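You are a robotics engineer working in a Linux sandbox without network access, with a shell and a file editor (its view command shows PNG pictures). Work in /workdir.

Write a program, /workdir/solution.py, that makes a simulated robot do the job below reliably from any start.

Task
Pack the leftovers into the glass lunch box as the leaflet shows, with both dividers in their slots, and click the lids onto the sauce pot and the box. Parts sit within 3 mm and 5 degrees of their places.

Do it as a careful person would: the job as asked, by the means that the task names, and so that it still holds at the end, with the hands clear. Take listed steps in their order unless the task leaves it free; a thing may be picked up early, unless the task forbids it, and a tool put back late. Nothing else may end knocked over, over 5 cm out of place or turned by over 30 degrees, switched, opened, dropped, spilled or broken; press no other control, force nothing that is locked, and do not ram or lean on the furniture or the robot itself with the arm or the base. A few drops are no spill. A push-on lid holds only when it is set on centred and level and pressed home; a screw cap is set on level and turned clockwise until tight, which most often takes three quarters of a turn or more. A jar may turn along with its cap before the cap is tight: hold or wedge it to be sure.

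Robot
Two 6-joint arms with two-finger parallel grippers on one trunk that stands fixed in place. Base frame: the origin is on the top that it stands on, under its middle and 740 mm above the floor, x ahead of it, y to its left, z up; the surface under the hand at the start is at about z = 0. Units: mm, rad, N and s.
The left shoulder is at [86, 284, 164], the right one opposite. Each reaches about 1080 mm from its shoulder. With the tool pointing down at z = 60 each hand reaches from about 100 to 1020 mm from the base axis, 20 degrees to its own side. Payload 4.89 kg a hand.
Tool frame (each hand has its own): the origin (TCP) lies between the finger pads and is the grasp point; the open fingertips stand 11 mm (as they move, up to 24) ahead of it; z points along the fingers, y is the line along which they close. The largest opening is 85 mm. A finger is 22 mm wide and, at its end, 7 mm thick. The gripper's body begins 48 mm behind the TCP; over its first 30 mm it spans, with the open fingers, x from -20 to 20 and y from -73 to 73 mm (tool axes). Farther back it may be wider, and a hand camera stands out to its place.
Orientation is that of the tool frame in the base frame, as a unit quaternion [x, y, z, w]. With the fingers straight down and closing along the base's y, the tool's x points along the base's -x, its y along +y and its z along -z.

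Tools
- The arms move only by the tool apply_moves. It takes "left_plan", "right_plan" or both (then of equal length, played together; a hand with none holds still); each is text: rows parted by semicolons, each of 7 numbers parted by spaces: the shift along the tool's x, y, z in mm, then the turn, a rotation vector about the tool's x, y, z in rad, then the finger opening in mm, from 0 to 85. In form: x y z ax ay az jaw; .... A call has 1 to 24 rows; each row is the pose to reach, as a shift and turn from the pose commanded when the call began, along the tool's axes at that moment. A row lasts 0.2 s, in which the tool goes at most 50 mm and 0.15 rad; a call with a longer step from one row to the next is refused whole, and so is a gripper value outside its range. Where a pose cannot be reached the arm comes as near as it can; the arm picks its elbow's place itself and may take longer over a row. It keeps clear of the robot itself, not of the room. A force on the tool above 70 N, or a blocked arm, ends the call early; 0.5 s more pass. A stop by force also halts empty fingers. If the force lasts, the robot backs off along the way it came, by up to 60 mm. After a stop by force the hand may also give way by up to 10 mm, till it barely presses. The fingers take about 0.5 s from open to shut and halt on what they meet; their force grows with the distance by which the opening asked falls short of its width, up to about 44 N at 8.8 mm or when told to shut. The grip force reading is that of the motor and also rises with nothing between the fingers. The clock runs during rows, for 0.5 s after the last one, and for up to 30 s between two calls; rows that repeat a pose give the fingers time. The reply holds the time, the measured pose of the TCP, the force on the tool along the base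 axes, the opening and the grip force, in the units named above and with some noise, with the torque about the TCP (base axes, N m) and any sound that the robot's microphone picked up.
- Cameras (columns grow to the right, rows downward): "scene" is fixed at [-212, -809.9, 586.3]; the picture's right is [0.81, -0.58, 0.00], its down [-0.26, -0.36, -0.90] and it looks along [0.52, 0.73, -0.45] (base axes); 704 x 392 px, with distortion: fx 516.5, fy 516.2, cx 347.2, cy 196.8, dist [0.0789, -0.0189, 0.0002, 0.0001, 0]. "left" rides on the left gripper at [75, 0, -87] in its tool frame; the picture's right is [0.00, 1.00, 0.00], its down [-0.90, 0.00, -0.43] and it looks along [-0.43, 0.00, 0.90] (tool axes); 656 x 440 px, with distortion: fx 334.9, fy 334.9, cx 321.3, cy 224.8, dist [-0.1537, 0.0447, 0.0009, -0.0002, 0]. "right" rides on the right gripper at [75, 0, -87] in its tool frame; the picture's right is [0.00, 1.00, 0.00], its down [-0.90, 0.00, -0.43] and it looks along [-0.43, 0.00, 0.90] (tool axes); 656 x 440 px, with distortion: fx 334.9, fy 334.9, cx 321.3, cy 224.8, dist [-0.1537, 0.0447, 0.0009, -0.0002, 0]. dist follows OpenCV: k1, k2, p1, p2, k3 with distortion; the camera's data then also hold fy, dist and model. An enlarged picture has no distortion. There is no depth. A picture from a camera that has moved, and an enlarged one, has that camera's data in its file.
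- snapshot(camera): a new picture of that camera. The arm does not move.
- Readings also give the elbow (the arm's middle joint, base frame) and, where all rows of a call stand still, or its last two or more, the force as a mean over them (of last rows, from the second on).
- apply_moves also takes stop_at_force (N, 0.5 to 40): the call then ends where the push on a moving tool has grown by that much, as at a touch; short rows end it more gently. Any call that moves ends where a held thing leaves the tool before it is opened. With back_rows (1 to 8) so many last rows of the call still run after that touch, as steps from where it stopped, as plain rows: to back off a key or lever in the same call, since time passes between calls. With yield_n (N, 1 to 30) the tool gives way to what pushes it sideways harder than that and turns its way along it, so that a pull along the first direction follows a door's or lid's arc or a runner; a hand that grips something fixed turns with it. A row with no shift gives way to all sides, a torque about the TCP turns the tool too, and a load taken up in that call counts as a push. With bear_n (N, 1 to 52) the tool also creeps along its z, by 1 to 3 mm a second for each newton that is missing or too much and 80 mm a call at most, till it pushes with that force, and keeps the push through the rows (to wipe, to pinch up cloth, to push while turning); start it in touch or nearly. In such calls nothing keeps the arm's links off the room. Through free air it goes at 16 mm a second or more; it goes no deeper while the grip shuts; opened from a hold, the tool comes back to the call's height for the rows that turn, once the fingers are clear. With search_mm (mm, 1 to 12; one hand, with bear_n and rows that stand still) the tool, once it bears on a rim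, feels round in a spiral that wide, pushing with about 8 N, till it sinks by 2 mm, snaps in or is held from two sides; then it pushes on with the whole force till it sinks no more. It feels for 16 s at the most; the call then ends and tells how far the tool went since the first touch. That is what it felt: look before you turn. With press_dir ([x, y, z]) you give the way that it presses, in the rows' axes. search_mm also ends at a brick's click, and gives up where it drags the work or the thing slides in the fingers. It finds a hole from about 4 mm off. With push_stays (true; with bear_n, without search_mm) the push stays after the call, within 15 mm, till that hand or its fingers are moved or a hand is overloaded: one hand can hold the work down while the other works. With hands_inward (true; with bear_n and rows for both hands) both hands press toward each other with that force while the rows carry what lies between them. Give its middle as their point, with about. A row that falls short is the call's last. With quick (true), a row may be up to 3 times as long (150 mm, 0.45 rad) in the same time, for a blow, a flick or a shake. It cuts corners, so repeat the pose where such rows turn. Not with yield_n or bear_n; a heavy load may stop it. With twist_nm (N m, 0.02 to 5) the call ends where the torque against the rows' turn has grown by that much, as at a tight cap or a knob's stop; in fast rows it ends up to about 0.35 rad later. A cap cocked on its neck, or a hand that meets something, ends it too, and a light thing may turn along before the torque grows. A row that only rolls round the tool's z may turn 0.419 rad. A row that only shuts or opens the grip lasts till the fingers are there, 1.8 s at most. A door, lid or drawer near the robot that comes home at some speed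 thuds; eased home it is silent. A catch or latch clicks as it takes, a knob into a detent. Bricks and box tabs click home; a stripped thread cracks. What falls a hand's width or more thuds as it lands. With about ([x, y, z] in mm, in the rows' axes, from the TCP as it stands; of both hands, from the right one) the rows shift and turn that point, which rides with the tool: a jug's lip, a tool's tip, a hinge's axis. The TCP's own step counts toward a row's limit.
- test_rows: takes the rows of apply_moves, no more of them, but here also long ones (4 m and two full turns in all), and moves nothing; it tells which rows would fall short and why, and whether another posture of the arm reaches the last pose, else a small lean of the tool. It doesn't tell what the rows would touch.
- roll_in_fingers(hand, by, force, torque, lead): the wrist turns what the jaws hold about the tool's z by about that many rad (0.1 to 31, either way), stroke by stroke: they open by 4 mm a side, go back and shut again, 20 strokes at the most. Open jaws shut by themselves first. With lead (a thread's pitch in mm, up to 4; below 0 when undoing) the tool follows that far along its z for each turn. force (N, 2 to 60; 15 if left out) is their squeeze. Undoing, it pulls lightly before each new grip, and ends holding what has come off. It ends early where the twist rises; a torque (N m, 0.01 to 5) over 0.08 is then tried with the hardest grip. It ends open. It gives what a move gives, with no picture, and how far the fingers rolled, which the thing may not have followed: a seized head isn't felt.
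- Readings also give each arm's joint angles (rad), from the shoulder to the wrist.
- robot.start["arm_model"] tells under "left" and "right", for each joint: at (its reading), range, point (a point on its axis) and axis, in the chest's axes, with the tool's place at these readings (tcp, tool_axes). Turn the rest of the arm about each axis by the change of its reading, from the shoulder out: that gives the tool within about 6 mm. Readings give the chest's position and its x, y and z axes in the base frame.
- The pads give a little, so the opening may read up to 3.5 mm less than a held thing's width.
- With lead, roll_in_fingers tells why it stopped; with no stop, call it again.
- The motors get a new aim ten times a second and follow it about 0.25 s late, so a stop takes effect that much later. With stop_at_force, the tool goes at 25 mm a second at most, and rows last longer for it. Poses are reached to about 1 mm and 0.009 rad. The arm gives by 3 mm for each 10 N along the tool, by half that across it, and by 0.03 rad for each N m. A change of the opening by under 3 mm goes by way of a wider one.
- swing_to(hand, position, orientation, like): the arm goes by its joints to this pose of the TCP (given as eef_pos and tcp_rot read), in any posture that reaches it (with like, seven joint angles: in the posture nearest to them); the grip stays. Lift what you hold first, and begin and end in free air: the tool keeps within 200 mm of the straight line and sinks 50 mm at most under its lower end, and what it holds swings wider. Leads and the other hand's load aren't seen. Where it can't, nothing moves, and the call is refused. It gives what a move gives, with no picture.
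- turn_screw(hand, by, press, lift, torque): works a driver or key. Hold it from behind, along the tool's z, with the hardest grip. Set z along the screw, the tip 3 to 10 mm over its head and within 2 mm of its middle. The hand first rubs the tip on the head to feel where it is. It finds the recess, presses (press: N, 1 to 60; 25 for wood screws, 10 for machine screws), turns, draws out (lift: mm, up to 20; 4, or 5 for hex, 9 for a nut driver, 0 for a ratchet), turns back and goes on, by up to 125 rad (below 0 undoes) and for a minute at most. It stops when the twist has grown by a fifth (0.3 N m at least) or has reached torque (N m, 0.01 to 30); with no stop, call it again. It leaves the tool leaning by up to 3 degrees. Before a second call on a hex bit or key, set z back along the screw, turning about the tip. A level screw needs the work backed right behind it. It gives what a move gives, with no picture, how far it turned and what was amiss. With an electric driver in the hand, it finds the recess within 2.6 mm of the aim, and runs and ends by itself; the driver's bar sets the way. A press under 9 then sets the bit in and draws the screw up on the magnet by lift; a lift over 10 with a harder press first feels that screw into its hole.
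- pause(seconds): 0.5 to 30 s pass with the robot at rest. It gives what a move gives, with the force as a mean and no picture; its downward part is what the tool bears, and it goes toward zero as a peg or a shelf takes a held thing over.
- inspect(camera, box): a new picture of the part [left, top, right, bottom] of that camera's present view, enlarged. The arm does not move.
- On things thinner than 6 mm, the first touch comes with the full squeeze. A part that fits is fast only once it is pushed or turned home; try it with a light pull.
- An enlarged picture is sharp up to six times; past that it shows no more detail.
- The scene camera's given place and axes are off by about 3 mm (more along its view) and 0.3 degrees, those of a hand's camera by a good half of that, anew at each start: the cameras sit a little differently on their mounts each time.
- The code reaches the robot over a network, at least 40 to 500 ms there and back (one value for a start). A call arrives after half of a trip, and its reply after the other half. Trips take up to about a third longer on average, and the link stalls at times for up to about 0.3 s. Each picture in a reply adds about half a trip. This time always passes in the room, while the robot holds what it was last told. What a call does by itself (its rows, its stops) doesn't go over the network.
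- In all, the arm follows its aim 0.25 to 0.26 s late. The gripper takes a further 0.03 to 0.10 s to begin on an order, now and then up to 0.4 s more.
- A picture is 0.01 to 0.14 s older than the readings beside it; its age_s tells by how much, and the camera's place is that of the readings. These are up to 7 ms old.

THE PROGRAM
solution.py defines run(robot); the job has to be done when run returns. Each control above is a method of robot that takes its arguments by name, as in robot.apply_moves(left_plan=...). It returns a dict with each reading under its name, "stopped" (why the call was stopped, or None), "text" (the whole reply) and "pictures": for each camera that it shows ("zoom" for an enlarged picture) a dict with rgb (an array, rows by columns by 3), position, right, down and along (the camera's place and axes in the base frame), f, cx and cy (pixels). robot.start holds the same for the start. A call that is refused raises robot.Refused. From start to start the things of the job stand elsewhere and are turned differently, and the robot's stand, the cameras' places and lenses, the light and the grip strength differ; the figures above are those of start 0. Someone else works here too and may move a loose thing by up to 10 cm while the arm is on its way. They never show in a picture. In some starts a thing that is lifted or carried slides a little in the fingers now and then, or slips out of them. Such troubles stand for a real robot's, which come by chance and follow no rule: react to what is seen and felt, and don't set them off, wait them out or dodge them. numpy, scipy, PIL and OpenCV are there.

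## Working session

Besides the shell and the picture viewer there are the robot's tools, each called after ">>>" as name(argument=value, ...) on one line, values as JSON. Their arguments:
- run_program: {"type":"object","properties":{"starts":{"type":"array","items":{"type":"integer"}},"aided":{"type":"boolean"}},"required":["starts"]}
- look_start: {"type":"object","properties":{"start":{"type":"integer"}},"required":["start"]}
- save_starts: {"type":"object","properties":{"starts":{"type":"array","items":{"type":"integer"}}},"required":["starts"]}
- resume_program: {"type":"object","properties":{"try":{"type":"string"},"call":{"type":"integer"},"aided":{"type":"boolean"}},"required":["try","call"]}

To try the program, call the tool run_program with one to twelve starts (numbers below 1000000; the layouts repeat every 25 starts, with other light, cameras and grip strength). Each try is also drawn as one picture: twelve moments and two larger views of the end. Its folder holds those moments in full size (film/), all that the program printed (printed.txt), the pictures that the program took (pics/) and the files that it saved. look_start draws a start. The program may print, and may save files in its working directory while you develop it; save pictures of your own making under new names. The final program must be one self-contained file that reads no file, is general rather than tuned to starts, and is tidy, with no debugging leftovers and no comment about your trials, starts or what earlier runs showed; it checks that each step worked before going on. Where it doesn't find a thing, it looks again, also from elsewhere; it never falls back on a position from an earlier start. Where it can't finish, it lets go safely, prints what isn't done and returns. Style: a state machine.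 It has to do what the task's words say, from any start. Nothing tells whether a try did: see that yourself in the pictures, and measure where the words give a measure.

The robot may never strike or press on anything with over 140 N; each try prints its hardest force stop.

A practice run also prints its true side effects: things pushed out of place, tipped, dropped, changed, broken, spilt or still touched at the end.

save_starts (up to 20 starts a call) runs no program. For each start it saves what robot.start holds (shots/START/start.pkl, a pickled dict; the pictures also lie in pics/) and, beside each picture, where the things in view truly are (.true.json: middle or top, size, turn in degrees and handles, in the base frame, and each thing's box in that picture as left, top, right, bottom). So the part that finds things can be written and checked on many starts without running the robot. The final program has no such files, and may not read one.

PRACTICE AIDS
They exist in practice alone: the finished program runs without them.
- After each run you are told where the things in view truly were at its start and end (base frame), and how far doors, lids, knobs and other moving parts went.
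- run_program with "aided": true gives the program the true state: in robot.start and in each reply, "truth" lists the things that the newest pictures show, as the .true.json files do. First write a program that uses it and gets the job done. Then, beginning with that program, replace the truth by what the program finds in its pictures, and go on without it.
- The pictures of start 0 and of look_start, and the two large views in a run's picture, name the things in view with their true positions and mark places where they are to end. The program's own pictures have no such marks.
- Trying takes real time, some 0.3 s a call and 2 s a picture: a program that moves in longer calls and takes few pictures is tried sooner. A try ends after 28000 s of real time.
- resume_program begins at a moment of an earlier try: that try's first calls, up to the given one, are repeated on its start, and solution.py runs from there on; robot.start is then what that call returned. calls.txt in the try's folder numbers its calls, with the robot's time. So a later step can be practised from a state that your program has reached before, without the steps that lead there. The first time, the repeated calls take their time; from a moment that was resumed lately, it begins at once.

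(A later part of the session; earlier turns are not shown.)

```bash
cd /workdir; cat src/4_scene.py
```

```text
# ---------------------------------------------------------------------------------------------- the table and the plan

BAY, SLOT, BALL_PITCH = 62.5, 31, 38.5
CARRY_HEIGHT, HOVER = BOX_RIM + 12, 100
PUSH_REACH, PUSH_HEIGHT = 26.8, 16.5
AGREEMENT = 0.6


class Part(Thing):
    """A thing to be packed. place is where the leaflet wants it and seat where it was last seen, in the box's frame."""

    def __init__(self, kind, x, y=0, bottom=BOX_FLOOR):
        super().__init__(kind)
        self.place, self.seat = shift(x, y, bottom + kind.rest - BOX.rest), None
        self.packed = self.clicked = False
        self.corrections = 0

    def error(self):
        """How far, and at what angle, it sits from its place."""
        if self.kind.is_round:
            return apart(self.seat, self.place), tilt(self.seat)
        return apart(self.seat, self.place), length(untwist(self.seat @ self.kind.twins)[:, 3:]).min()


class Scene:
    """What is known about the things on the table."""

    def __init__(self):
        self.leaflet, self.plate, self.block, self.box = (Thing(kind) for kind in (LEAFLET, PLATE, BLOCK, BOX))
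        self.dividers = [Part(DIVIDER, x) for x in (-SLOT, SLOT)]
        self.meatballs = [Part(MEATBALL, -BAY, y) for y in (-BALL_PITCH, BALL_PITCH, 0)]
        self.cornbread, self.pot = Part(CORNBREAD, 0), Part(POT, BAY)
        self.pot_lid, self.box_lid = Part(POT_LID, BAY, bottom=34.5), Part(BOX_LID, 0, bottom=49)
        self.parts = [*self.dividers, *self.meatballs, self.cornbread, self.pot, self.pot_lid, self.box_lid]
        self.things = [self.leaflet, self.plate, self.block, self.box, *self.parts]
        self.walls = {}

    def solids(self, *without):
        return [solid for thing in self.things if thing not in without for solid in thing.solids()]

    def obstacles(self, *without):
        return self.solids(*without) + STAND + list(self.walls.values())

    def support(self, pose):
        """The height of the surface under a pose."""
        for thing, height in ((self.box, BOX_FLOOR), (self.plate, PLATE_WELL), (self.block, BOX_FLOOR)):
            if thing.pose is not None and thing.solids()[0].distance(np.array([*pose[:2, 3], 2])) < 0:
                return height
        return 0

    def put(self, thing, pose):
        thing.pose = pose
        if thing is self.box:
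            for part in self.parts:
                if part.seat is not None:
                    part.pose = pose @ part.seat

    def track(self, thing, views, doubt=(5, 5, 0, 0, 0, 0.1), reach=10):
        """Updates a thing's pose from views that show it about where it was. Returns whether they do."""
        doubt = np.multiply(doubt, (1, 1, 1, 1, 1, not thing.kind.is_round))
        pose, agreement = refine(thing.kind, thing.pose, views, doubt, self.solids(thing), reach=reach)
        log_fit('track', thing.kind, pose, agreement)  #D
        if agreement and agreement > AGREEMENT:
            self.put(thing, pose)
            return True
        return False

    def survey(self, views):
        """Finds everything anew, big things first, since their pixels might pass for smaller ones."""
        for view in views:
            view.unclaimed = view.clear.copy()
        for part in self.parts:
            if not part.packed:
                part.pose = part.seat = None
        for thing in [self.leaflet, self.box_lid, self.box, *(part for part in self.parts if part.packed),
                      *self.dividers, self.cornbread, self.block, self.pot_lid, self.pot, *self.meatballs]:
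            if thing is self.dividers[0] and not any(divider.packed or divider.fallen for divider in self.dividers):
                self.find_full_block(views)
            elif thing.pose is None or thing not in self.parts:
                self.locate(thing, views)
            if thing.pose is not None and thing is not self.box:
                for view in views:
                    view.claim(thing)
        plate = find_plate(views)
        self.plate.pose = self.plate.pose if plate is None else plate
        for name, facing, extent in (("left", 90 * DEG, (-650, -150)), ("far", 0, (-500, 500))):
            wall = find_wall(views, facing, extent)
            if wall:
                self.walls[name] = wall
        for part in self.parts:
            if part.pose is not None and not part.packed and not part.fallen:
                part.pose = level(part.pose, self.support(part.pose) + part.kind.rest)
                self.track(part, views, reach=6)
        for t in self.things: t.pose is not None and log_fit('survey', t.kind, t.pose)  #D

    def locate(self, thing, views):
        """Searches the views for a thing, near its last pose if it has one."""
        near = () if thing.pose is None else (thing.pose, 140)
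        for pose in Search(thing.kind, views, *near).best(thing.fallen and thing.kind is not MEATBALL)[:1]:
            if thing is self.box:
                pot_end = thing.pose[:3, 0] if near else (0.1, -1, 0)
                pose = max(pose @ BOX.twins, key=lambda twin: twin[:3, 0] @ pot_end)
                pose = refine(BOX, pose, views, (5, 5, 0, 0, 0, 0.1), self.solids(thing))[0]
            if not near or apart(pose, thing.pose) > 6:
                self.put(thing, pose)

    def find_full_block(self, views):
        for pose in Search(FULL_BLOCK, views).best()[:1]:
            self.block.pose = pose
            for divider, x in zip(self.dividers, (RACK_SLOT, -RACK_SLOT)):
                divider.pose = level(pose @ shift(x), BOX_FLOOR + DIVIDER.rest)


Hold = collections.namedtuple("Hold", "tool width opening cost")
Grasp = collections.namedtuple("Grasp", "arm twin hold cost")


def holds(part):
    """The ways to hold a part, cheapest first; tool is the tool's pose in the part's frame."""
    kind, found = part.kind, []

    def add(point, yaw, width, depth, pitches=(0,), cost=0, stance=np.eye(4), edge=0):
        for pitch, (spare, extra) in itertools.product(pitches, ((16, 0), (6, 30))):
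            reach = shift(edge * np.sign(pitch), 0, depth - fingertip(width))
            tool = stance @ frame(point) @ pointing_down(yaw * DEG, pitch * DEG) @ reach
            found.append(Hold(tool, width, min(width + spare, 85), cost + extra + 1.5 * abs(pitch)))

    leans = (0, 15, -15, 30, -30, 45, -45)
    if kind is DIVIDER:
        for along in (0, 25, -25):
            add((0, along, 12.5), 90, 4, 9, leans[:5], abs(along))
        for along in (36, -36):
            add((0, along, 0), 90, 49, 1.3, cost=50, stance=turn("y", 90 * DEG))
    elif kind is MEATBALL:
        add((0, 0, 0), 0, 33, 7 if part.place[1, 3] else 4.5, leans)
        if part.seat is not None:
            add((0, 0, 0), 0, 33, -1, cost=150)
    elif kind is CORNBREAD:
        add((0, 0, 8), 0, 76, 6, leans)
        add((0, 0, 4), 90, 40, 8, leans, cost=20)
        add((0, 0, 8), 90, 34, 6, cost=50, stance=turn("y", 90 * DEG))
    elif kind is POT:
        add((0, 0, 8), 0, 43, 6.4, leans)
    elif kind is POT_LID:
        add((0, 0, -3.8), 0, 50, 0)
        add((0, 0, -1.5), 0, 50, 0, leans[1:5], edge=-6)
        add((0, 0, -3.8), 0, 50, 0, cost=50, stance=turn("x", np.pi))
    else:
        for along in (0, 18, -18):
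            add((along, 0, 13.5), 0, 14, 9.5, leans[:5], 3 * abs(along))
    return sorted(found, key=lambda hold: hold.cost)


def hand_room(tools, opening, solids):
    points = mapped(tools, hand_skin(opening, fine=True))
    return np.where(points[..., 2].min(1) > 0, room(points, 0, solids, 12.), -9)


def shortfall(value, ample, least):
    """A cost that grows from 0 to 1 as the value falls from ample to least, and is infinite below."""
    return np.where(value < least, np.inf, np.clip((ample - value) / (ample - least), 0, 1))


def approach_cost(arm, tools, opening, solids, way, least):
    """What it costs to bring the hand to each tool pose from the given offsets of it; infinite where it can't."""
    solids = solids + arm.other.solids() * arm.other.watching
    stations = [tools] + [frame(tools[:, :3, 3] + offset, tools[:, :3, :3]) for offset in way]
    cost = 40 * shortfall(np.min([arm.arm_room(poses, solids) for poses in (stations[0], stations[-1])], 0), 45, 10)
    fine = np.isfinite(cost)
    if fine.any():
        cost[fine] += 40 * shortfall(np.min([hand_room(poses[fine], opening, solids) for poses in stations], 0),
                                     least + 7, least)
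    return cost


def landing(scene, arm, part, grip, width):
    """Where in the box's frame to let go of a part held with that grip, and what that costs."""
    place, spins, drops, shortcomings = part.place, (0, 180), (0,), (0,)
    if part is scene.pot_lid and not part.clicked:
        place = shift(*scene.pot.seat[:2, 3], place[2, 3])
    if part.kind is MEATBALL:
        drops = range(0, 12)
        if place[1, 3]:
            spins, drops, shortcomings = (0, 90, 180, 270), (0, 3, 6, 9, 11), (14, 22, 26)
        else:
            spins = [half + way * angle for half in (0, 180) for way in (1, -1) for angle in range(42, 58, 3)]
    options = np.array(list(itertools.product(spins, drops, shortcomings)))
    poses = np.stack([shift(0, -np.sign(place[1, 3]) * short, drop) @ place @ turn("z", spin * DEG)
                      for spin, drop, short in options])
    tools = scene.box.pose @ poses @ inverse(grip)
    solids = scene.obstacles(part, *[scene.pot] * (part is scene.pot_lid))
    cost = approach_cost(arm, tools, width + 3, solids, np.outer((8, 20, 70), UP), -1)
    rolls = arm.posture(tools)[0][:, 5]
    cost += options @ (0, 2, 0.5) + 1.5 * np.abs(rolls - arm.roll(arm.tool)) * (arm.load is part)
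    return poses[cost.argmin()], cost.min()


def grasps(scene, arms, part, dice):
    """The feasible ways to pick a part up, cheapest first. dice varies the order after a failure."""
    found, solids = [], scene.obstacles(part, *[scene.pot] * part.clicked)
    for hold, arm in itertools.product(holds(part), arms):
        if len(found) >= 8 and hold.cost > found[7].cost:
            break
        tools = part.pose @ part.kind.twins @ hold.tool
        way = [-distance * tools[:, :3, 2] for distance in (12, 25, 50, HOVER)]
        cost = approach_cost(arm, tools, hold.opening, solids, way, -0.5 if part.seat is not None else 1)
        if np.isfinite(cost).any():
            direct = landing(scene, arm, part, inverse(hold.tool), hold.width)[1]
            cost += hold.cost + min(direct, 120) + length(part.pose[:3, 3] - arm.base) / 25
            cost += 3 * np.abs(arm.posture(tools)[0][:, 5] - arm.roll(arm.tool) / 2) + 6 * arm.watching
            cost += dice(len(cost))
            found += [Grasp(arm, part.kind.twins[index], hold, cost[index])
                      for index in np.argsort(cost)[:3] if np.isfinite(cost[index])]
            found.sort(key=lambda grasp: grasp.cost)
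    return found


def outward_push(scene, arm, part):
    """Tool poses before and after the shut fingers' back pushes a meatball out to its place, or None."""
    way, outward = (part.place - part.seat)[:3, 3], np.sign(part.place[1, 3])
    if outward * way[1] < 1:
        return None
    for limit in np.array([16, 10, 5, 0]) * DEG:
        slant = np.clip(np.arctan2(way[0], outward * way[1]), -limit, limit)
        along = np.array([np.sin(slant), outward * np.cos(slant), 0])
        touch = (*part.seat[:2, 3], PUSH_HEIGHT + fingertip(0) - BOX.rest) - PUSH_REACH * along
        axes = pointing_down(heading(along) + np.array([90, -90]) * DEG)
        starts, ends = (scene.box.pose @ frame(touch + distance * along) @ axes for distance in (-3, way @ along))
        cost = sum(approach_cost(arm, tools, 0, scene.obstacles(part), [55 * UP], 0) for tools in (starts, ends))
        cost += 5 * np.abs(arm.posture(starts)[0][:, 5] - arm.roll(arm.tool))
        if np.isfinite(cost.min()):
            return starts[cost.argmin()], ends[cost.argmin()]
    return None


def free_spot(scene, arm):
    """A tool pose that stands the arm's load on a clear and handy part of the table, or None."""
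    part, solids = arm.load, scene.obstacles(arm.load)
    spots = np.array(list(itertools.product(range(160, 560, 20), range(-420, 421, 20), [part.kind.rest])), float)
    poses = (frame(spots)[:, None] @ turn("z", np.arange(0, 360, 45) * DEG)).reshape(-1, 4, 4)
    outline = np.concatenate([solid.skin(20) for solid in part.kind.solids])
    cost = 60 * shortfall(room(mapped(poses, outline), 0, solids + arm.trunk()), 45, 10) + apart(poses, part.pose) / 15
    poses, cost = poses[np.argsort(cost)[:400]], np.sort(cost)[:400]
    tools, upright = poses @ inverse(arm.grip), poses @ holds(part)[0].tool
    cost += 40 * shortfall(np.max([each.arm_room(upright, solids) for each in (arm, arm.other)], 0), 55, 30)
    cost += approach_cost(arm, tools, 85, solids, [CARRY_HEIGHT * UP], 3)
    return tools[cost.argmin()] if np.isfinite(cost.min()) else None


def viewpoints(arm, target, distance, solids, angle=12 * DEG):
    """Clear upright tool poses from which the camera sees the target at that angle from straight above."""
    sight = shift(*(distance * np.array([np.sin(angle), 0, -np.cos(angle)]) - CAMERA[:3, 3]))
    tools = frame(target[:3, 3]) @ pointing_down(heading(target[:3, 0]) + np.arange(0, 360, 15) * DEG) @ sight
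    return tools[arm.free_room(tools, solids + arm.other.solids()) > 20]


def watch_post(scene, arm):
    """Where an idle hand waits: out of the other's way, with the box in its camera's view."""
    box = scene.box.pose[:3, 3]
    spots = np.array(list(itertools.product((340, 400, 460), arm.side * np.arange(240, 441, 20), [330])), float)
    tools = frame(spots) @ pointing_down(heading(box - spots), -10 * DEG)
    cost = 300 * shortfall(arm.free_room(tools, scene.obstacles()), 50, 15)
    return tools[np.argmin(cost + np.abs(arm.side * (spots[:, 1] - box[1]) - 370) + np.abs(spots[:, 0] - 400) / 3)]
```

```bash
cd /workdir; cat src/5_job.py
```

```text
# ---------------------------------------------------------------------------------------------- the state machine

SURVEY_POSTS = [(340, 300, 0.5), (400, 80, 0.5), (400, 80, 0), (400, 300, 0)]
FURTHER_POSTS = [(300, 140, 0.75), (520, 300, 0.3)]
SURVEY_HEIGHT = 430
MOST_STEPS, MOST_SETBACKS, MOST_CORRECTIONS = 200, 8, 4


class State(enum.Enum):
    SURVEY = enum.auto()
    CALIBRATE = enum.auto()
    CHOOSE = enum.auto()
    PICK = enum.auto()
    SET_ASIDE = enum.auto()
    CARRY = enum.auto()
    SET_IN = enum.auto()
    CLICK = enum.auto()
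    CHECK = enum.auto()
    NUDGE = enum.auto()
    REVIEW = enum.auto()
    RECOVER = enum.auto()
    FINISH = enum.auto()
    END = enum.auto()


class Job:
    """Each state is the method of its name, which returns the next state. Trouble leads to RECOVER."""

    def __init__(self, robot):
        self.robot, self.rig, self.scene = robot, Rig(robot), Scene()
        self.arm, self.part, self.landing = self.rig.arms[0], None, None
        self.overview, self.calibrated, self.reviewed = [], False, False
        self.setbacks, self.dice = [], np.random.default_rng(0)
        DBG['job'] = self  #D

    def run(self):
        state, steps = State.SURVEY, itertools.count()
        while state is not State.END:
            if len(self.setbacks) > MOST_SETBACKS or next(steps) > MOST_STEPS:
                state = State.FINISH
            log('STATE', state.name, self.part and self.part.kind.name, self.rig.reading['clock'])  #D
            try:
                state = getattr(self, state.name.lower())()
            except (Trouble, self.robot.Refused) as trouble:
                log('TROUBLE', trouble)  #D
                self.setbacks.append((self.part, str(trouble)))
                state = State.RECOVER

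    # -- states

    def survey(self):
        """Looks over the whole table with both hands, and from further places if something is missing."""
        scene, self.overview = self.scene, []
        for arm in self.rig.arms:
            if not scene.walls:
                arm.slide(raised(arm.tool, max(0, 360 - arm.tool[2, 3])), 40)
                arm.travel(shift(400, arm.side * 300, SURVEY_HEIGHT) @ pointing_down(0), STAND, 85)
        for posts in (SURVEY_POSTS, FURTHER_POSTS):
            for arm in (self.arm, self.arm.other):
                for x, y, pitch in posts:
                    arm.travel(shift(x, arm.side * y, SURVEY_HEIGHT) @ pointing_down(0, pitch), scene.obstacles(), 85)
                    self.overview.append(arm.look())
                if not self.calibrated and posts is SURVEY_POSTS:
                    arm.eye.balance(self.overview[-len(posts):])
            scene.survey(self.overview)
            missing = [thing for thing in (scene.leaflet, scene.box, *scene.parts) if thing.pose is None]
            if not missing:
                return State.CHOOSE if self.calibrated else State.CALIBRATE
        raise Trouble(f"the {missing[0].kind.name} is not to be seen")

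    def calibrate(self):
        """Looks at the box from several sides with each hand to learn how the cameras sit."""
        scene, views = self.scene, []
        for arm in self.rig.arms:
            self.work_with(arm)
            tools = viewpoints(arm, scene.box.pose, 250, scene.obstacles(), 20 * DEG)
            if len(tools) < 3:
                raise Trouble("there is no room to look at the box")
            rolls = arm.posture(tools)[0][:, 5]
            for roll in (-2.1, 0, 2.1):
                arm.travel(tools[np.abs(rolls - roll).argmin()], scene.obstacles())
                views.append(arm.look())
        solids = scene.solids(scene.box)
        scene.box.pose = calibrate([arm.eye for arm in self.rig.arms], scene.box.pose, views + self.overview, solids)
        log('  eyes', [(untwist(a.eye.offset) * [1, 1, 1, 1e3, 1e3, 1e3]).round(1) for a in self.rig.arms])  #D
        for view in views:
            pose, agreement = refine(BOX, scene.box.pose, [view], (5, 5, 0, 0, 0, 0.1), solids, reach=5)
            if not agreement or agreement < AGREEMENT or apart(pose, scene.box.pose) > 1.5:
                raise Trouble("the views of the box disagree")
        scene.survey(self.overview)
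        self.calibrated = True
        return State.CHOOSE

    def choose(self):
        """Takes up the leaflet's next step."""
        self.part = next((part for part in self.scene.parts if not part.packed), None)
        if self.part is None:
            return State.FINISH
        if self.part is self.scene.box_lid and not self.reviewed:
            return State.REVIEW
        return State.PICK if self.part.seat is None else State.CHECK

    def pick(self):
        """Grips the part, looking again on the way down in case it has been moved."""
        part, scene = self.part, self.scene
        grasp = self.plan_grasp()
        arm, hold = grasp.arm, grasp.hold
        log('  grasp', arm.name, 'cost %.0f/%.0f' % (grasp.cost, hold.cost), 'open', hold.opening, 'tilt %.0f' % (180 - tilt(hold.tool) / DEG))  #D
        part.pose = planned = part.pose @ grasp.twin
        self.work_with(arm)
        arm.travel(backed(part.pose @ hold.tool, HOVER), scene.obstacles(), hold.opening)
        self.sight(part)
        if apart(part.pose, planned) > 6:
            return State.PICK
        if part.seat is None:
            planned = part.pose
            arm.slide(backed(part.pose @ hold.tool, 38))
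            self.sight(part)
            if apart(part.pose, planned) > 3:
                return State.PICK
        arm.settle(backed(part.pose @ hold.tool, 38 if part.seat is None else 45))
        if arm.feel(part.pose @ hold.tool) and apart(arm.tool, part.pose @ hold.tool) > 3:
            raise Trouble(f"the fingers met something beside the {part.kind.name}")
        arm.settle(part.pose @ hold.tool, 0.8)
        self.grip(arm, part, hold.width)
        if part.seat is not None and part.error()[0] < 8 and part.kind in (MEATBALL, CORNBREAD, POT) or part.clicked:
            self.landing = landing(scene, arm, part, arm.grip, arm.width)[0]
            return State.SET_IN
        part.seat = None
        arm.slide(raised(arm.tool, 25), 8)
        arm.slide(raised(arm.tool, CARRY_HEIGHT - self.underside(part)))
        return State.CARRY

    def carry(self):
        """Brings the part over its place and measures there how it is held and where the box is."""
        arm, part, scene = self.arm, self.part, self.scene
        self.landing, cost = landing(scene, arm, part, arm.grip, arm.width)
        if not np.isfinite(cost):
            return State.SET_ASIDE
        arm.travel(self.over_landing(CARRY_HEIGHT), scene.obstacles(part))
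        close = arm.look()
        if part is not scene.box_lid and not scene.track(scene.box, [close], (1, 1, 0, 0, 0, 0.01), 6):
            raise Trouble("the box is not where it was")
        self.measure_grip([close, self.side_view()])
        self.landing, cost = landing(scene, arm, part, arm.grip, arm.width)
        log('  landing', self.landing[:3, 3] - part.place[:3, 3], round(heading(self.landing[:3, 0]) / DEG), round(cost, 1))  #D
        if not np.isfinite(cost):
            return State.SET_ASIDE
        if length(untwist(inverse(arm.tool) @ self.over_landing(CARRY_HEIGHT))[3:]) > 0.3:
            arm.travel(self.over_landing(CARRY_HEIGHT), scene.obstacles(part))
        arm.settle(self.over_landing(BOX_RIM + 5))
        return State.SET_IN

    def set_in(self):
        """Lowers the part into its place by feel."""
        arm, part = self.arm, self.part
        goal = self.scene.box.pose @ self.landing @ inverse(arm.grip)
        lid = part.kind in (POT_LID, BOX_LID) and not part.clicked
        near = raised(goal, 6 if lid else 3)
        if part.kind is DIVIDER:
            self.thread_divider()
            goal = raised(arm.tool, goal[2, 3] - arm.tool[2, 3])
            near = raised(goal, 3)
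        if arm.feel(near, force=9 if part.kind in (DIVIDER, BOX_LID) else 4) and arm.tool[2, 3] > near[2, 3] + 1:
            raise Trouble(f"the {part.kind.name} met something on its way in")
        if part.kind not in (DIVIDER, BOX_LID):
            arm.settle(near)
        if part.kind is MEATBALL:
            arm.feel(goal, 1, 3)
        elif not arm.feel(raised(goal, -8), 1, 10 if part.kind is DIVIDER else 3):
            raise Trouble(f"the {part.kind.name} found nothing to rest on")
        log('  touch at', (arm.tool[:3, 3] - goal[:3, 3]).round(1))  #D
        if lid:
            return State.CLICK
        self.release(arm)
        return State.CHECK

    def click(self):
        """Presses a lid home: with the fingers that hold it, and if that fails, with their tips."""
        arm, part = self.arm, self.part
        force, travel = (20, 9) if part.kind is POT_LID else (36, 24)
        self.rig.sounds = ""
        arm.feel(raised(arm.tool, -travel), 1.2, force)
        self.ease_off(arm)
        self.release(arm)
        part.pose = self.scene.box.pose @ self.landing
        if "snap" not in self.rig.sounds:
            top = raised(part.pose, part.kind.rest + fingertip(0)) @ pointing_down(0)
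            arm.slide(raised(top, 12), jaw=0)
            arm.settle(raised(top, 12))
            arm.feel(raised(top, -14), 1.5, force + 4)
            arm.slide(raised(top, 50))
        part.clicked = "snap" in self.rig.sounds
        return State.CHECK

    def check(self):
        """Looks at how the part sits, and decides whether to correct that."""
        part = self.part
        self.inspect([part])
        distance, angle = part.error()
        loose = part.kind in (POT_LID, BOX_LID) and not part.clicked
        if not loose and distance < 1.6 and angle < 2.5 * DEG:
            part.packed = True
        elif part.corrections < MOST_CORRECTIONS and outward_push(self.scene, self.arm, part):
            return State.NUDGE
        elif not loose and distance < (2.1 if part.kind in (CORNBREAD, POT) else 2.7) and angle < 4 * DEG:
            part.packed = True
        elif part.corrections < MOST_CORRECTIONS and grasps(self.scene, self.rig.arms, part, np.zeros):
            part.corrections += 1
            return State.PICK
        elif not loose and distance < 4 and angle < 6 * DEG:
            part.packed = True
        else:
            return State.FINISH
        return State.CHOOSE

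    def nudge(self):
        """Pushes an outer meatball to its place, where the fingers have no room to hold it."""
        arm, (start, end) = self.arm, outward_push(self.scene, self.arm, self.part)
        self.part.corrections += 1
        arm.travel(raised(start, 55), self.scene.obstacles(), 0)
        arm.set_jaw(0)
        arm.settle(raised(start, 55))
        if arm.feel(start) and apart(arm.tool, start) > 2:
            raise Trouble("the fingers met something beside the meatball")
        arm.settle(start)
        arm.feel(end, 1.5, 8)
        log('  pushed to', (inverse(end) @ arm.tool)[:3, 3].round(1))  #D
        clear = frame(end[:3, 3] + 4.5 * unit(start[:3, 3] - end[:3, 3]), end[:3, :3])
        arm.send(np.concatenate([straight(arm.tool, clear, 2), [clear], straight(clear, raised(clear, 55), 15)]))
        self.part.pose = self.scene.box.pose @ self.part.place
        return State.CHECK

    def review(self):
        """Checks once more all that is packed, before the lid hides it."""
        scene, self.reviewed = self.scene, True
        for group in (scene.meatballs, [scene.cornbread, scene.pot_lid]):
            self.inspect(group)
            for part in group:
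                distance, angle = part.error()
                part.packed = distance < 2.7 and angle < 4 * DEG
        return State.CHOOSE

    def set_aside(self):
        """Stands the part on a clear spot, from where it can be picked up better."""
        self.put_down(self.arm)
        return State.PICK

    def recover(self):
        """Backs away from the trouble, and starts the step again from what is then seen and felt."""
        for arm in self.rig.arms:
            if arm.load and not arm.holding():
                for part in self.scene.parts:
                    part.fallen |= part.kind is arm.load.kind and not part.packed
                arm.load.pose = arm.load = None
            if arm.tool[2, 3] < 120:
                arm.slide(raised(arm.tool, 130 - arm.tool[2, 3]), 12)
        if self.arm.load:
            self.scene.locate(self.scene.box, [arm.look() for arm in self.rig.arms])
            return State.CARRY
        return State.SURVEY

    def finish(self):
        """Lets go, takes the hands away and says what is not done."""
        for arm in self.rig.arms:
            try:
                if arm.load:
                    self.put_down(arm)
                if self.calibrated:
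                    self.park(arm)
            except (Trouble, self.robot.Refused) as trouble:
                print(f"The {arm.name} hand could not be taken away: {trouble}")
        undone = [part.kind.name for part in self.scene.parts if not part.packed]
        if undone:
            print("Not done:", ", ".join(undone) + ".", *(f"Last trouble: {why}." for _, why in self.setbacks[-1:]))
        for part in self.scene.parts:
            if part.packed and part.error()[0] > 3:
                print(f"Not done well: a {part.kind.name} sits {part.error()[0]:.1f} mm from its place.")
        print('setbacks', [(p and p.kind.name, w[-50:]) for p, w in self.setbacks], self.rig.reading.get('hardest press of base, trunk or arm so far'))  #D
        return State.END

    # -- steps that several states share

    def park(self, arm):
        if not arm.watching:
            arm.travel(watch_post(self.scene, arm), self.scene.obstacles(arm.other.load), 85)
            arm.watching = True

    def work_with(self, arm):
        self.park(arm.other)
        self.arm = arm

    def plan_grasp(self):
        part = self.part
        failures = sum(failed is part for failed, _ in self.setbacks)
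        for grasp in grasps(self.scene, self.rig.arms, part, lambda count: self.dice.uniform(0, 12 * failures, count)):
            tool = part.pose @ grasp.twin @ grasp.hold.tool
            self.work_with(grasp.arm)
            if grasp.arm.can_reach(np.stack([backed(tool, HOVER), tool, raised(tool, CARRY_HEIGHT)])):
                return grasp
        raise Trouble(f"no hand can get at the {part.kind.name}")

    def sight(self, part):
        """Measures where the part is with the working hand's camera, from a second place if the first won't do."""
        arm = self.arm
        if not self.scene.track(part, [arm.look()]):
            arm.slide(raised(arm.tool @ shift(x=-35), 25))
            if not self.scene.track(part, [arm.look()], reach=14):
                raise Trouble(f"the {part.kind.name} is not where it was")

    def grip(self, arm, part, width):
        arm.set_jaw(max(0, width - (7 if part.kind in (MEATBALL, CORNBREAD) else 9.5)))
        arm.width = width
        if not arm.holding():
            arm.set_jaw(min(arm.gap + 8, 85))
            raise Trouble(f"the fingers missed the {part.kind.name}")
        arm.load, arm.grip = part, inverse(arm.tool) @ part.pose
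        arm.grip[1, 3] = 0

    def side_view(self):
        """The idle hand's picture of the box and the part, trued up by the box, whose place is known better."""
        box = self.scene.box
        view = self.arm.other.look(np.concatenate([mapped(each.pose, each.kind.hulls[0]) for each in (box, self.part)]))
        seen, agreement = refine(BOX, box.pose, [view], (5, 5, 0, 0, 0, 0), self.scene.solids(box))
        if agreement is not None and (agreement < AGREEMENT or apart(seen, box.pose) > 7):
            raise Trouble("the box is not where it was")
        view.mount = box.pose @ inverse(seen) @ view.mount
        return view

    def measure_grip(self, views):
        """Sees whether the part has slid in the fingers."""
        arm, part = self.arm, self.part
        swing = 0 if part.kind is MEATBALL else 1
        doubt = (3, 0.4, 4, 0.01 * swing, 0.06 * swing, 0.01 * swing * (not part.kind.is_round))
        pose, agreement = refine(part.kind, part.pose, views, doubt, self.scene.solids(part), arm.tool[:3, :3])
        log_fit('held', part.kind, pose, agreement)  #D
        log_fit('prior', part.kind, part.pose, agreement)  #D
        if not agreement or agreement < AGREEMENT:
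            raise Trouble(f"the {part.kind.name} is not seen in the fingers")
        swung = length(untwist(inverse(part.pose) @ pose)[3:])
        if apart(pose, part.pose) > 2.3 or swung * part.kind.radius > 1.6:
            log('  SLID', (untwist(inverse(arm.tool) @ pose @ inverse(arm.grip) @ frame(arm.grip[:3, 3])) - [*arm.grip[:3, 3], 0, 0, 0]).round(3))  #D
            part.pose, arm.grip = pose, inverse(arm.tool) @ pose

    def thread_divider(self):
        """Gets the divider's ends in past the rim, which leaves them a millimetre each."""
        arm, start = self.arm, self.arm.tool
        for offset in (0, 1.3, -1.3, 2.6, -2.6):
            above = frame(offset * self.scene.box.pose[:3, 1]) @ start
            arm.settle(above)
            if not arm.feel(raised(above, -12), 2):
                return
            log('  RIM', offset)  #D
        raise Trouble("the divider does not go in past the rim")

    def over_landing(self, height):
        """The tool pose that holds the part over its landing, with its underside at that height."""
        pose = self.scene.box.pose @ self.landing
        return raised(pose, height + self.part.kind.rest - pose[2, 3]) @ inverse(self.arm.grip)

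    @staticmethod
    def underside(part):
        return min(solid.skin(50)[:, 2].min() for solid in part.solids())

    @staticmethod
    def ease_off(arm):
        """Lets the arm's spring relax, so that the fingers don't jump as they open."""
        if arm.force[2] > 6:
            arm.slide(raised(arm.tool, 0.3 * (arm.force[2] - 3)), 3)

    def release(self, arm):
        part, arm.load = arm.load, None
        self.ease_off(arm)
        arm.set_jaw(min(arm.width + (4.5 if part.kind is MEATBALL else 8), 85))
        part.seat = inverse(self.scene.box.pose) @ part.pose
        arm.slide(raised(arm.tool, 50), 10)

    def put_down(self, arm):
        part, tool = arm.load, free_spot(self.scene, arm)
        if tool is None:
            raise Trouble(f"there is no room to put the {part.kind.name} down")
        arm.travel(raised(tool, CARRY_HEIGHT), self.scene.obstacles(part))
        arm.feel(raised(tool, 6)) or arm.feel(raised(tool, -10), 1, 3)
        self.release(arm)
        part.pose, part.seat = level(part.pose, part.kind.rest), None

    def inspect(self, parts):
        """Looks down into the box and measures how the parts sit in it."""
        arm, scene = self.arm, self.scene
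        target = frame(np.mean([part.pose[:3, 3] for part in parts], 0), scene.box.pose[:3, :3])
        whole = scene.box_lid in parts
        tools = viewpoints(arm, target, 240 if whole else 205, scene.obstacles(), (20 if whole else 11) * DEG)
        if not len(tools):
            raise Trouble("there is no room to look into the box")
        toward_box = np.sum(tools[:, :3, 0] * (scene.box.pose[:3, 3] - target[:3, 3]), -1)
        cost = np.abs(arm.posture(tools)[0][:, 5] - arm.roll(arm.tool)) + toward_box / 60
        for tool in tools[np.argsort(cost)[::6][:3]]:
            arm.travel(tool, scene.obstacles(), 85)
            views, poses = [arm.look()], [part.pose for part in parts]
            if whole:
                found = scene.track(scene.box_lid, views, (4, 4, 3, 0.02, 0.02, 0.06), 8)
                pose = scene.box_lid.pose
                if scene.box_lid.clicked:
                    twins = level(pose, BOX.rest) @ BOX.twins
                    scene.put(scene.box, max(twins, key=lambda twin: twin[:3, 0] @ scene.box.pose[:3, 0]))
                scene.box_lid.pose = pose
            else:
                found = scene.track(scene.box, views, (2, 2, 0, 0, 0, 0.03))
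                for part, pose in zip(parts, poses):
                    part.pose = level(pose, (scene.box.pose @ part.place)[2, 3])
                    found = found and scene.track(part, views, (4, 4, 0, 0, 0, 0.06), 8)
            for part in parts:
                part.seat = inverse(scene.box.pose) @ part.pose
                if part.kind is DIVIDER:
                    part.seat[1, 3] = np.clip(part.seat[1, 3], -1, 1)
                log_seat(part, scene.box)  #D
            if found:
                return
        for part in parts:
            part.packed, part.fallen = False, True
        raise Trouble(f"the {parts[0].kind.name} is not seen in its place")


def run(robot):
    robot = Spy(robot)  #D
    Job(robot).run()
```

```bash
cd /workdir; cat src/debug.py; ls dev; ls runs
```

```text
import pickle as _pickle
LEVEL = 1
LOGF = None
DBG = {'truth': [], 'n': 0, 'job': None}
np.set_printoptions(suppress=True, linewidth=250)
def log(*a, level=1):
    if LOGF is not None: print('%3d' % DBG['n'], ' '.join(' '.join(str(x).split()) for x in a), file=LOGF, flush=True)
    elif level <= LEVEL: print(*a)
class Spy:
    def __init__(s, robot):
        global LOGF
        LOGF = open('log.txt', 'w'); s.r = robot; s.start = robot.start; DBG['pk'] = open('looks.pkl', 'wb')
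    def __getattr__(s, name):
        f = getattr(s.r, name)
        if name == 'Refused': return f
        def g(**k):
            DBG['n'] += 1
            r = f(**k)
            if 'truth' in r: DBG['truth'] = r['truth']
            return r
        return g
def log_move(rig, order):
    L = rig.reading; h = 'left' if 'left_plan' in order else 'right'
    extra = [l[:90] for l in L['text'].split('\n') if not l.startswith(('left_', 'right_', 'chest', 'clock', 'hardest', 'stops so', 'truth', 'left joints', 'right joints'))]
    log('    mv', h[0], L['clock'], order[h + '_plan'].count(';') + 1, L[h + '_eef_pos'], 'F', L[h + '_force'], 'g', L[h + '_finger_gap'], L[h + '_grasp_force'], *[f'{k}={v}' for k, v in order.items() if 'plan' not in k], *extra)
def log_picture(arm, picture, screens):
    job = DBG['job']
    things = [(t.kind.name, t.pose) for t in job.scene.things] if job else []
    _pickle.dump(dict(n=DBG['n'], arm=arm.name, pic={k: v for k, v in picture.items() if k != 'rgb'}, screens=[(s.pose, s.half, s.rounding) for s in screens], offset=arm.eye.offset, cast=arm.eye.cast, tool=arm.tool, gap=arm.gap, things=things, truth=DBG['truth']), DBG['pk']); DBG['pk'].flush()
TRUE_NAMES = {'lunch box': 'glass lunch box', 'box lid': 'lunch box lid', 'pot lid': 'sauce pot lid', 'plate': 'supper plate'}
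def true_of(kind, pose):
    T = [t for t in DBG['truth'] if t['name'] == TRUE_NAMES.get(kind.name, kind.name)]
    return min(T, key=lambda t: length(t['centre'] - pose[:3, 3])) if T else None
def log_fit(tag, kind, pose, q=None):
    t = true_of(kind, pose); o = ''
    if t: o = f"ERR {(pose[:3, 3] - t['centre']).round(1)} " + ('' if kind.is_round else 'y%.1f' % ((heading(pose[:3, 0]) / DEG - t['yaw'] + 90) % 180 - 90)) + f" truetilt {t['tilt']}"
    log('  fit', tag, kind.name, pose[:3, 3].round(1), 'tilt %.1f' % (tilt(pose) / DEG), 'q', q and round(q, 2), o)
def log_seat(part, box):
    t, b = true_of(part.kind, part.pose), true_of(BOX, box.pose); o = ''
    if t and b:
        B = frame(b['centre']) @ turn('z', b['yaw'] * DEG)
        if B[:3, 0] @ box.pose[:3, 0] < 0: B = B @ HALF_TURNS[0]
        o = f"TRUE {(mapped(inverse(B), [t['centre']])[0] - part.place[:3, 3]).round(1)} yaw {(t['yaw'] - b['yaw'] + 90) % 180 - 90} tilt {t['tilt']}"
    log('  SEAT', part.kind.name, 'seen', ((inverse(box.pose) @ part.pose)[:3, 3] - part.place[:3, 3]).round(1), o)
base0.py
base1.py
build.py
ed.py
lg.sh
mont.py
rep.py
sol.py
sol_old.py
sum.py
t1.py
t10.py
t11.py
t2.py
t3.py
t4.py
t5.py
t6.py
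t7.py
t8.py
t9.py
u1.py
u2.py
u3.py
u4.py
u5.py
u6.py
u7.py
u8.py
u9.py
util.py
002_start1
004_start1
005_start1
006_start1
007_start1
008_start1
009_start1
010_start1
011_start1
012_start0
012_start10
012_start11
012_start12
012_start2
012_start3
012_start4
012_start5
012_start6
012_start7
012_start8
012_start9
013_start1
013_start8
014_start12
014_start3
015_start0
015_start1
015_start10
015_start11
015_start13
015_start2
015_start4
015_start5
015_start6
015_start7
015_start8
015_start9
```

```bash
cd /workdir; cat dev/rep.py; cat dev/u3.py; cat dev/u9.py; cat dev/sum.py; cat dev/ed.py; cat dev/lg.sh
```

```text
import sys,glob,json,time,pickle; sys.path.insert(0,'/workdir/dev')
import util, sol as S
from sol import *
KINDS={k.name:k for k in (BOX,BOX_LID,DIVIDER,CORNBREAD,MEATBALL,POT,POT_LID,BLOCK,PLATE,LEAFLET)}
def looks(d):
    out=[]; f=open(d+'/looks.pkl','rb'); fs=sorted((x for x in glob.glob(d+'/pics/*.png') if '/000_' not in x),key=lambda x:int(x.split('/')[-1].split('_')[0]))
    while True:
        try: out.append(pickle.load(f))
        except EOFError: break
    for L,x in zip(out,fs[-len(out):] if len(fs)>len(out) else fs): L['file']=x
    return out
def view(L,eye=None):
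    if eye is None: eye=Eye(); eye.offset=L['offset']; eye.cast=L['cast']
    p=dict(L['pic']); p['rgb']=cv2.imread(L['file'])[:,:,::-1]
    return View(p,eye,[Solid(*s) for s in L['screens']])
def truth_things(Ls):
    T={}
    for L in Ls:
        for t in L['truth']: T[t['name'],tuple(t['centre'])]=t
    inv={v:k for k,v in TRUE_NAMES.items()}; out=[]
    for t in T.values():
        k=KINDS.get(inv.get(t['name'],t['name']))
        if k is None: continue
        th=Thing(k); th.pose=frame(t['centre'])@turn('z',(t['yaw']+90*(k is LEAFLET))*DEG)
        if k is LEAFLET: th.pose[2,3]=0
        elif k.rest%1: th.pose[2,3]-=.5
        out.append(th)
    return out
def overlay(v,kind,pose,tr=None,size=330,pad=14):
    o=silhouettes(v,kind,pose); c=o[0][0]; lo=c.min(0)-pad; hi=c.max(0)+pad; sc=size/(hi-lo).max(); mid=(lo+hi)/2
    M=np.array([[sc,0,size/2-sc*mid[0]],[0,sc,size/2-sc*mid[1]]]); im=cv2.warpAffine(np.clip(v.rgb*1.25,0,255),M,(size,size),flags=cv2.INTER_LINEAR).astype(np.uint8)
    for c,_,_ in o: cv2.polylines(im,[np.round((c*sc+M[:,2])*16).astype(np.int32)],True,(255,255,0),1,cv2.LINE_AA,4)
    if tr is not None:
        for p in tr.pixels: cv2.circle(im,tuple(int(x) for x in np.round((p*sc+M[:,2])*16)),16,(255,0,255),-1,cv2.LINE_AA,4)
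    return im
def grid(ims,cols,f='/workdir/pics/a.png'):
    ims=list(ims)+[0*ims[0]]*(-len(ims)%cols); util.save(f,np.vstack([np.hstack(ims[i:i+cols]) for i in range(0,len(ims),cols)]))

def things_of(L):
    th=[]
    for name,pose in L['things']:
        t=Thing(KINDS[name]); t.pose=pose; th.append(t)
    return th
from rep import *
sc=Scene(); sc.box.pose=shift(z=30)
for p in sc.dividers+sc.meatballs[:1]: p.pose=sc.box.pose@p.place
print(len(hand_skin(36,True)),len(hand_skin(85)))
def table(y,depth,leans,spins,solids,axis='x'):
    hold=pointing_down(0)@shift(z=depth-fingertip(33))
    for lean in leans:
        row=[]
        for spin in spins:
            tools=np.stack([shift(-62.5,y,22+d)@turn(axis,lean*DEG)@turn('z',spin*DEG)@hold for d in range(40)])
            r=np.minimum.accumulate(hand_room(tools,37.5,solids)[::-1])[::-1]
            row.append('%2d/%2d'%(np.argmax(np.r_[r,9]>0.5),np.argmax(np.r_[r,9]>2)))
        print('y',y,'lean %3d'%lean,*row)
t=time.time(); print('spins',list(range(-80,91,10)))
table(25,6,(0,8,15,22),range(-80,91,10),sc.solids())
table(28,6,(15,22,30),range(-80,91,10),sc.solids())
p=sc.meatballs[1]; p.pose=sc.box.pose@p.place
print(list(range(0,66,5))); table(0,5,(-8,-4,0,4,8),range(0,66,5),sc.solids(),'y'); print(time.time()-t)
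from rep import *
def tru(L,kind,pose):
    DBG['truth']=L['truth']; t=true_of(kind,pose); return t
E={}
for d in sorted(glob.glob('/workdir/runs/01[45]_*')):
    Ls=looks(d)
    for i,(A,B) in enumerate(zip(Ls,Ls[1:])):
        if 'zoom' not in B['file']: continue
        th=things_of(A); box=th[3]; held=[t for t in th[4:] if t.pose is not None and t.pose[2,3]>72]
        if not held or held[0].kind is MEATBALL: continue
        part=held[0]; sol=lambda w:[s for t in th if t is not w for s in t.solids()]
        a,b=view(A),view(B); b.slack=.8
        own,q0=refine(BOX,box.pose,[a],(1,1,0,0,0,.01),sol(box),reach=6); box.pose=own
        seen,q=refine(BOX,box.pose,[b],(5,5,0,0,0,0),sol(box)); b.mount=box.pose@inverse(seen)@b.mount
        R=A['tool'][:3,:3]; bias=box.pose[:3,3]-tru(B,BOX,box.pose)['centre']; t=tru(A,part.kind,part.pose)
        pose,qq=refine(part.kind,part.pose,[a,b],(.6,.5,.8,.004,.007,.004*(not part.kind.is_round)),sol(part),R)
        e=lambda p:(p[:3,3]-bias-t['centre'])@R
        o=''
        if part.kind is DIVIDER:
            P=Ls[i-1]; th2=things_of(P); pp=th2[th.index(part)]; p2,q2=refine(DIVIDER,pp.pose,[view(P)],(5,5,0,0,0,.1),[s for x in th2 if x is not pp for s in x.solids()])
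            o='pick %.1f'%((p2[:3,3]-bias-tru(P,DIVIDER,p2)['centre'])@P['tool'][:3,0])
        print(' '.join(f"{d[-12:]} {A['n']} {part.kind.name} prior {e(part.pose).round(1)} fit {e(pose).round(1)} tilt {tilt(pose)/DEG:.1f}/{t['tilt']} q{qq:.2f} {o}".split()))
import sys,glob,re
# sum.py RUN : one compact block a start
for d in sorted(glob.glob(f'/workdir/runs/{sys.argv[1]}_*'),key=lambda d:int(re.findall(r'\d+',d)[-1])):
    L=open(d+'/log.txt').read().split('\n'); out=[]; seats=[]
    for l in L:
        w=l.split()
        if len(w)<2: continue
        if w[1] in('TROUBLE','SLID','RIM','NOTE'): out.append(' '.join(w)[:150].replace('TROUBLE ','').replace('the ',''))
        if w[1]=='STATE' and w[2] in('SET_ASIDE','HAND_OVER','STUDY'): out.append(' '.join(w[:1]+w[2:-1]))
        if w[1]=='mv' and 'thud' in l: out.append(w[0]+' thud')
        if w[1]=='SEAT':
            v=[[float(x) for x in g.split()] for g in re.findall(r'\[([^\]]*)\]',l)]
            seats.append(w[2][0]+'/'.join('%.1f'%((a[0]**2+a[1]**2)**.5) for a in v))
    print('##',d.split('/')[-1],L[-2].split()[0],' '.join(seats)); 
    if out: print('    ','; '.join(out))
def sub(f, *pairs):
    p='/workdir/src/'+f; s=open(p).read()
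    for a,b in zip(pairs[::2],pairs[1::2]):
        assert s.count(a)==1,(s.count(a),a)
        s=s.replace(a,b)
    open(p,'w').write(s)
def between(f,a,b,new):
    p='/workdir/src/'+f; s=open(p).read()
    assert s.count(a)==1,(s.count(a),a)
    i=s.index(a); j=s.index(b,i+1)
    open(p,'w').write(s[:i]+new+s[j:])
#!/bin/bash
# lg.sh RUN START from to [width]
grep -v -E " cand | plate | wall |fit survey| test " /workdir/runs/$1_start$2/log.txt -h --include=log.txt | awk -v a=$3 -v b=$4 '$1>=a && $1<=b' | sed -E 's/stopped in row ([0-9]+) \((left|right) hand\): the force on the tool changed.*/TOUCH \1/; s/stop_at_force/saf/; s/truetilt/tt/; s/, / /g' | cut -c1-${5:-130}
```

View /workdir/start0/pics/000_scene.png

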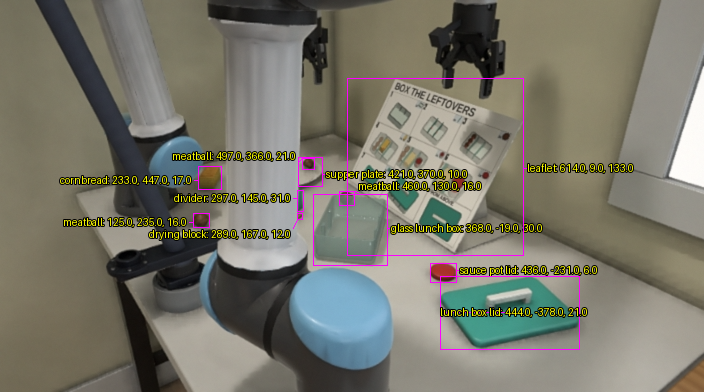

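```bash
cd /workdir; python3 dev/build.py dev dev/sol.py; cd dev; python3 u3.py; cd ..; ls runs/014_start3; cat dev/t11.py; cat dev/build.py
```

```text
1948 540
spins [-80, -70, -60, -50, -40, -30, -20, -10, 0, 10, 20, 30, 40, 50, 60, 70, 80, 90]
y 25 lean   0 38/39 38/40 38/40  4/39  4/ 6  4/ 6  4/ 6  4/ 6  4/ 6  4/ 6  4/ 6  4/ 6  4/ 6  4/39 38/40 38/40 38/39 38/39
y 25 lean   8 40/40 40/40 40/40  9/40  9/10  7/ 9  8/ 9  0/ 1  0/ 1  0/ 1  3/ 4  2/ 4  4/ 5  4/37 37/40 37/40 38/40 39/40
y 25 lean  15 40/40 40/40 40/40 14/40 13/15 13/15 13/15  0/ 0  0/ 0  0/ 0  9/10  8/10  8/10  9/38 36/40 37/40 38/40 40/40
y 25 lean  22 40/40 40/40 40/40 20/40 19/21 19/21 20/21  1/ 3  1/ 2  1/ 3 15/16 14/16 14/16 15/40 37/40 37/40 39/40 40/40
y 28 lean  15 40/40 40/40 40/40 14/40 13/15 13/15 13/31  0/31  0/30  0/31  9/31  8/10  8/10  9/38 36/40 37/40 38/40 40/40
y 28 lean  22 40/40 40/40 40/40 20/40 19/21 19/21 20/21  1/ 3  1/ 2  1/ 3 15/16 14/16 14/16 15/40 37/40 37/40 39/40 40/40
y 28 lean  30 40/40 40/40 40/40 27/40 26/28 26/28 27/29 10/12  9/11 10/12 22/24 21/23 21/23 22/40 39/40 39/40 39/40 40/40
[0, 5, 10, 15, 20, 25, 30, 35, 40, 45, 50, 55, 60, 65]
y 0 lean  -8 16/23 16/23 22/24 22/23 22/23 22/23 22/24 22/24 17/27 29/39 39/40 40/40 40/40 40/40
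y 0 lean  -4 15/23 15/23 22/23 22/23 22/23 22/23 22/23 22/23 14/16 15/37 37/40 39/40 39/40 39/40
y 0 lean   0 15/23 15/23 21/23 21/23 21/23 21/23 21/23 13/23 13/15 13/15  3/38 37/38 37/40 37/40
y 0 lean   4 15/23 15/23 22/23 22/23 22/23 22/23 22/23 22/23 14/16 14/32 32/36 35/40 35/40 35/40
y 0 lean   8 16/23 16/23 22/24 22/23 22/23 22/23 22/24 22/24 15/23 24/34 34/37 36/40 36/40 36/40
2.9327149391174316
calls.txt
film
film.png
log.txt
looks.pkl
pics
printed.txt
solution.py
from rep import *
import t3
for st in (0,2,3,4,5,6,7,8,9,10,11,12):
    class R: start=pickle.load(open(f'shots/{st}/start.pkl','rb'))
    rig=Rig(R); d=f'runs/012_start{st}'; t0=time.time()
    fs=sorted(f for f in glob.glob(d+'/pics/*.png') if '/000' not in f)[:8]
    eyes=[Eye(),Eye()]; views=[t3.mk(f,eyes[i//4]) for i,f in enumerate(fs)]
    eyes[0].balance(views[:4]); eyes[1].balance(views[4:]); S.LEVEL=0
    sc=Scene(); sc.survey(views); out=[]
    for a in rig.arms:
        T=watch_post(sc,a); rig.reading[a.name+'_eef_pos']=T[:3,3]; rig.reading[a.name+'_tcp_rot']=Rotation.from_matrix(T[:3,:3]).as_quat(); a.watching=True; out.append(str(T[:2,3]))
    for p in sc.parts:
        g=grasps(sc,rig.arms,p,np.zeros)
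        if not g: out.append(f'{p.kind.name} NONE {p.pose[:2,3].round()}')
        else:
            g=g[0]; L,c=landing(sc,g.arm,p,inverse(g.hold.tool),g.hold.width)
            out.append(f'{p.kind.name[:5]} {g.arm.name[0]} c{g.cost:.0f} h{g.hold.cost:.0f} L{c:.0f}'+(f' d{L[2,3]-p.place[2,3]:.0f} a{heading(L[:3,0])/DEG:.0f}' if p.kind is MEATBALL else ''))
        p.seat=p.place; p.packed=True; p.pose=sc.box.pose@p.seat
    print(st,round(time.time()-t0),' | '.join(out))
import sys,glob,re
# build.py [dev|final] [out]
mode=sys.argv[1] if len(sys.argv)>1 else 'dev'
out=sys.argv[2] if len(sys.argv)>2 else 'solution.py'
txt=''.join(open(f).read() for f in sorted(glob.glob('/workdir/src/[0-9]*.py')))
if mode=='dev': txt+='\n'+open('/workdir/src/debug.py').read()
else: txt=''.join(l for l in txt.splitlines(True) if not l.rstrip().endswith('#D'))
open('/workdir/'+out,'w').write(txt)
```

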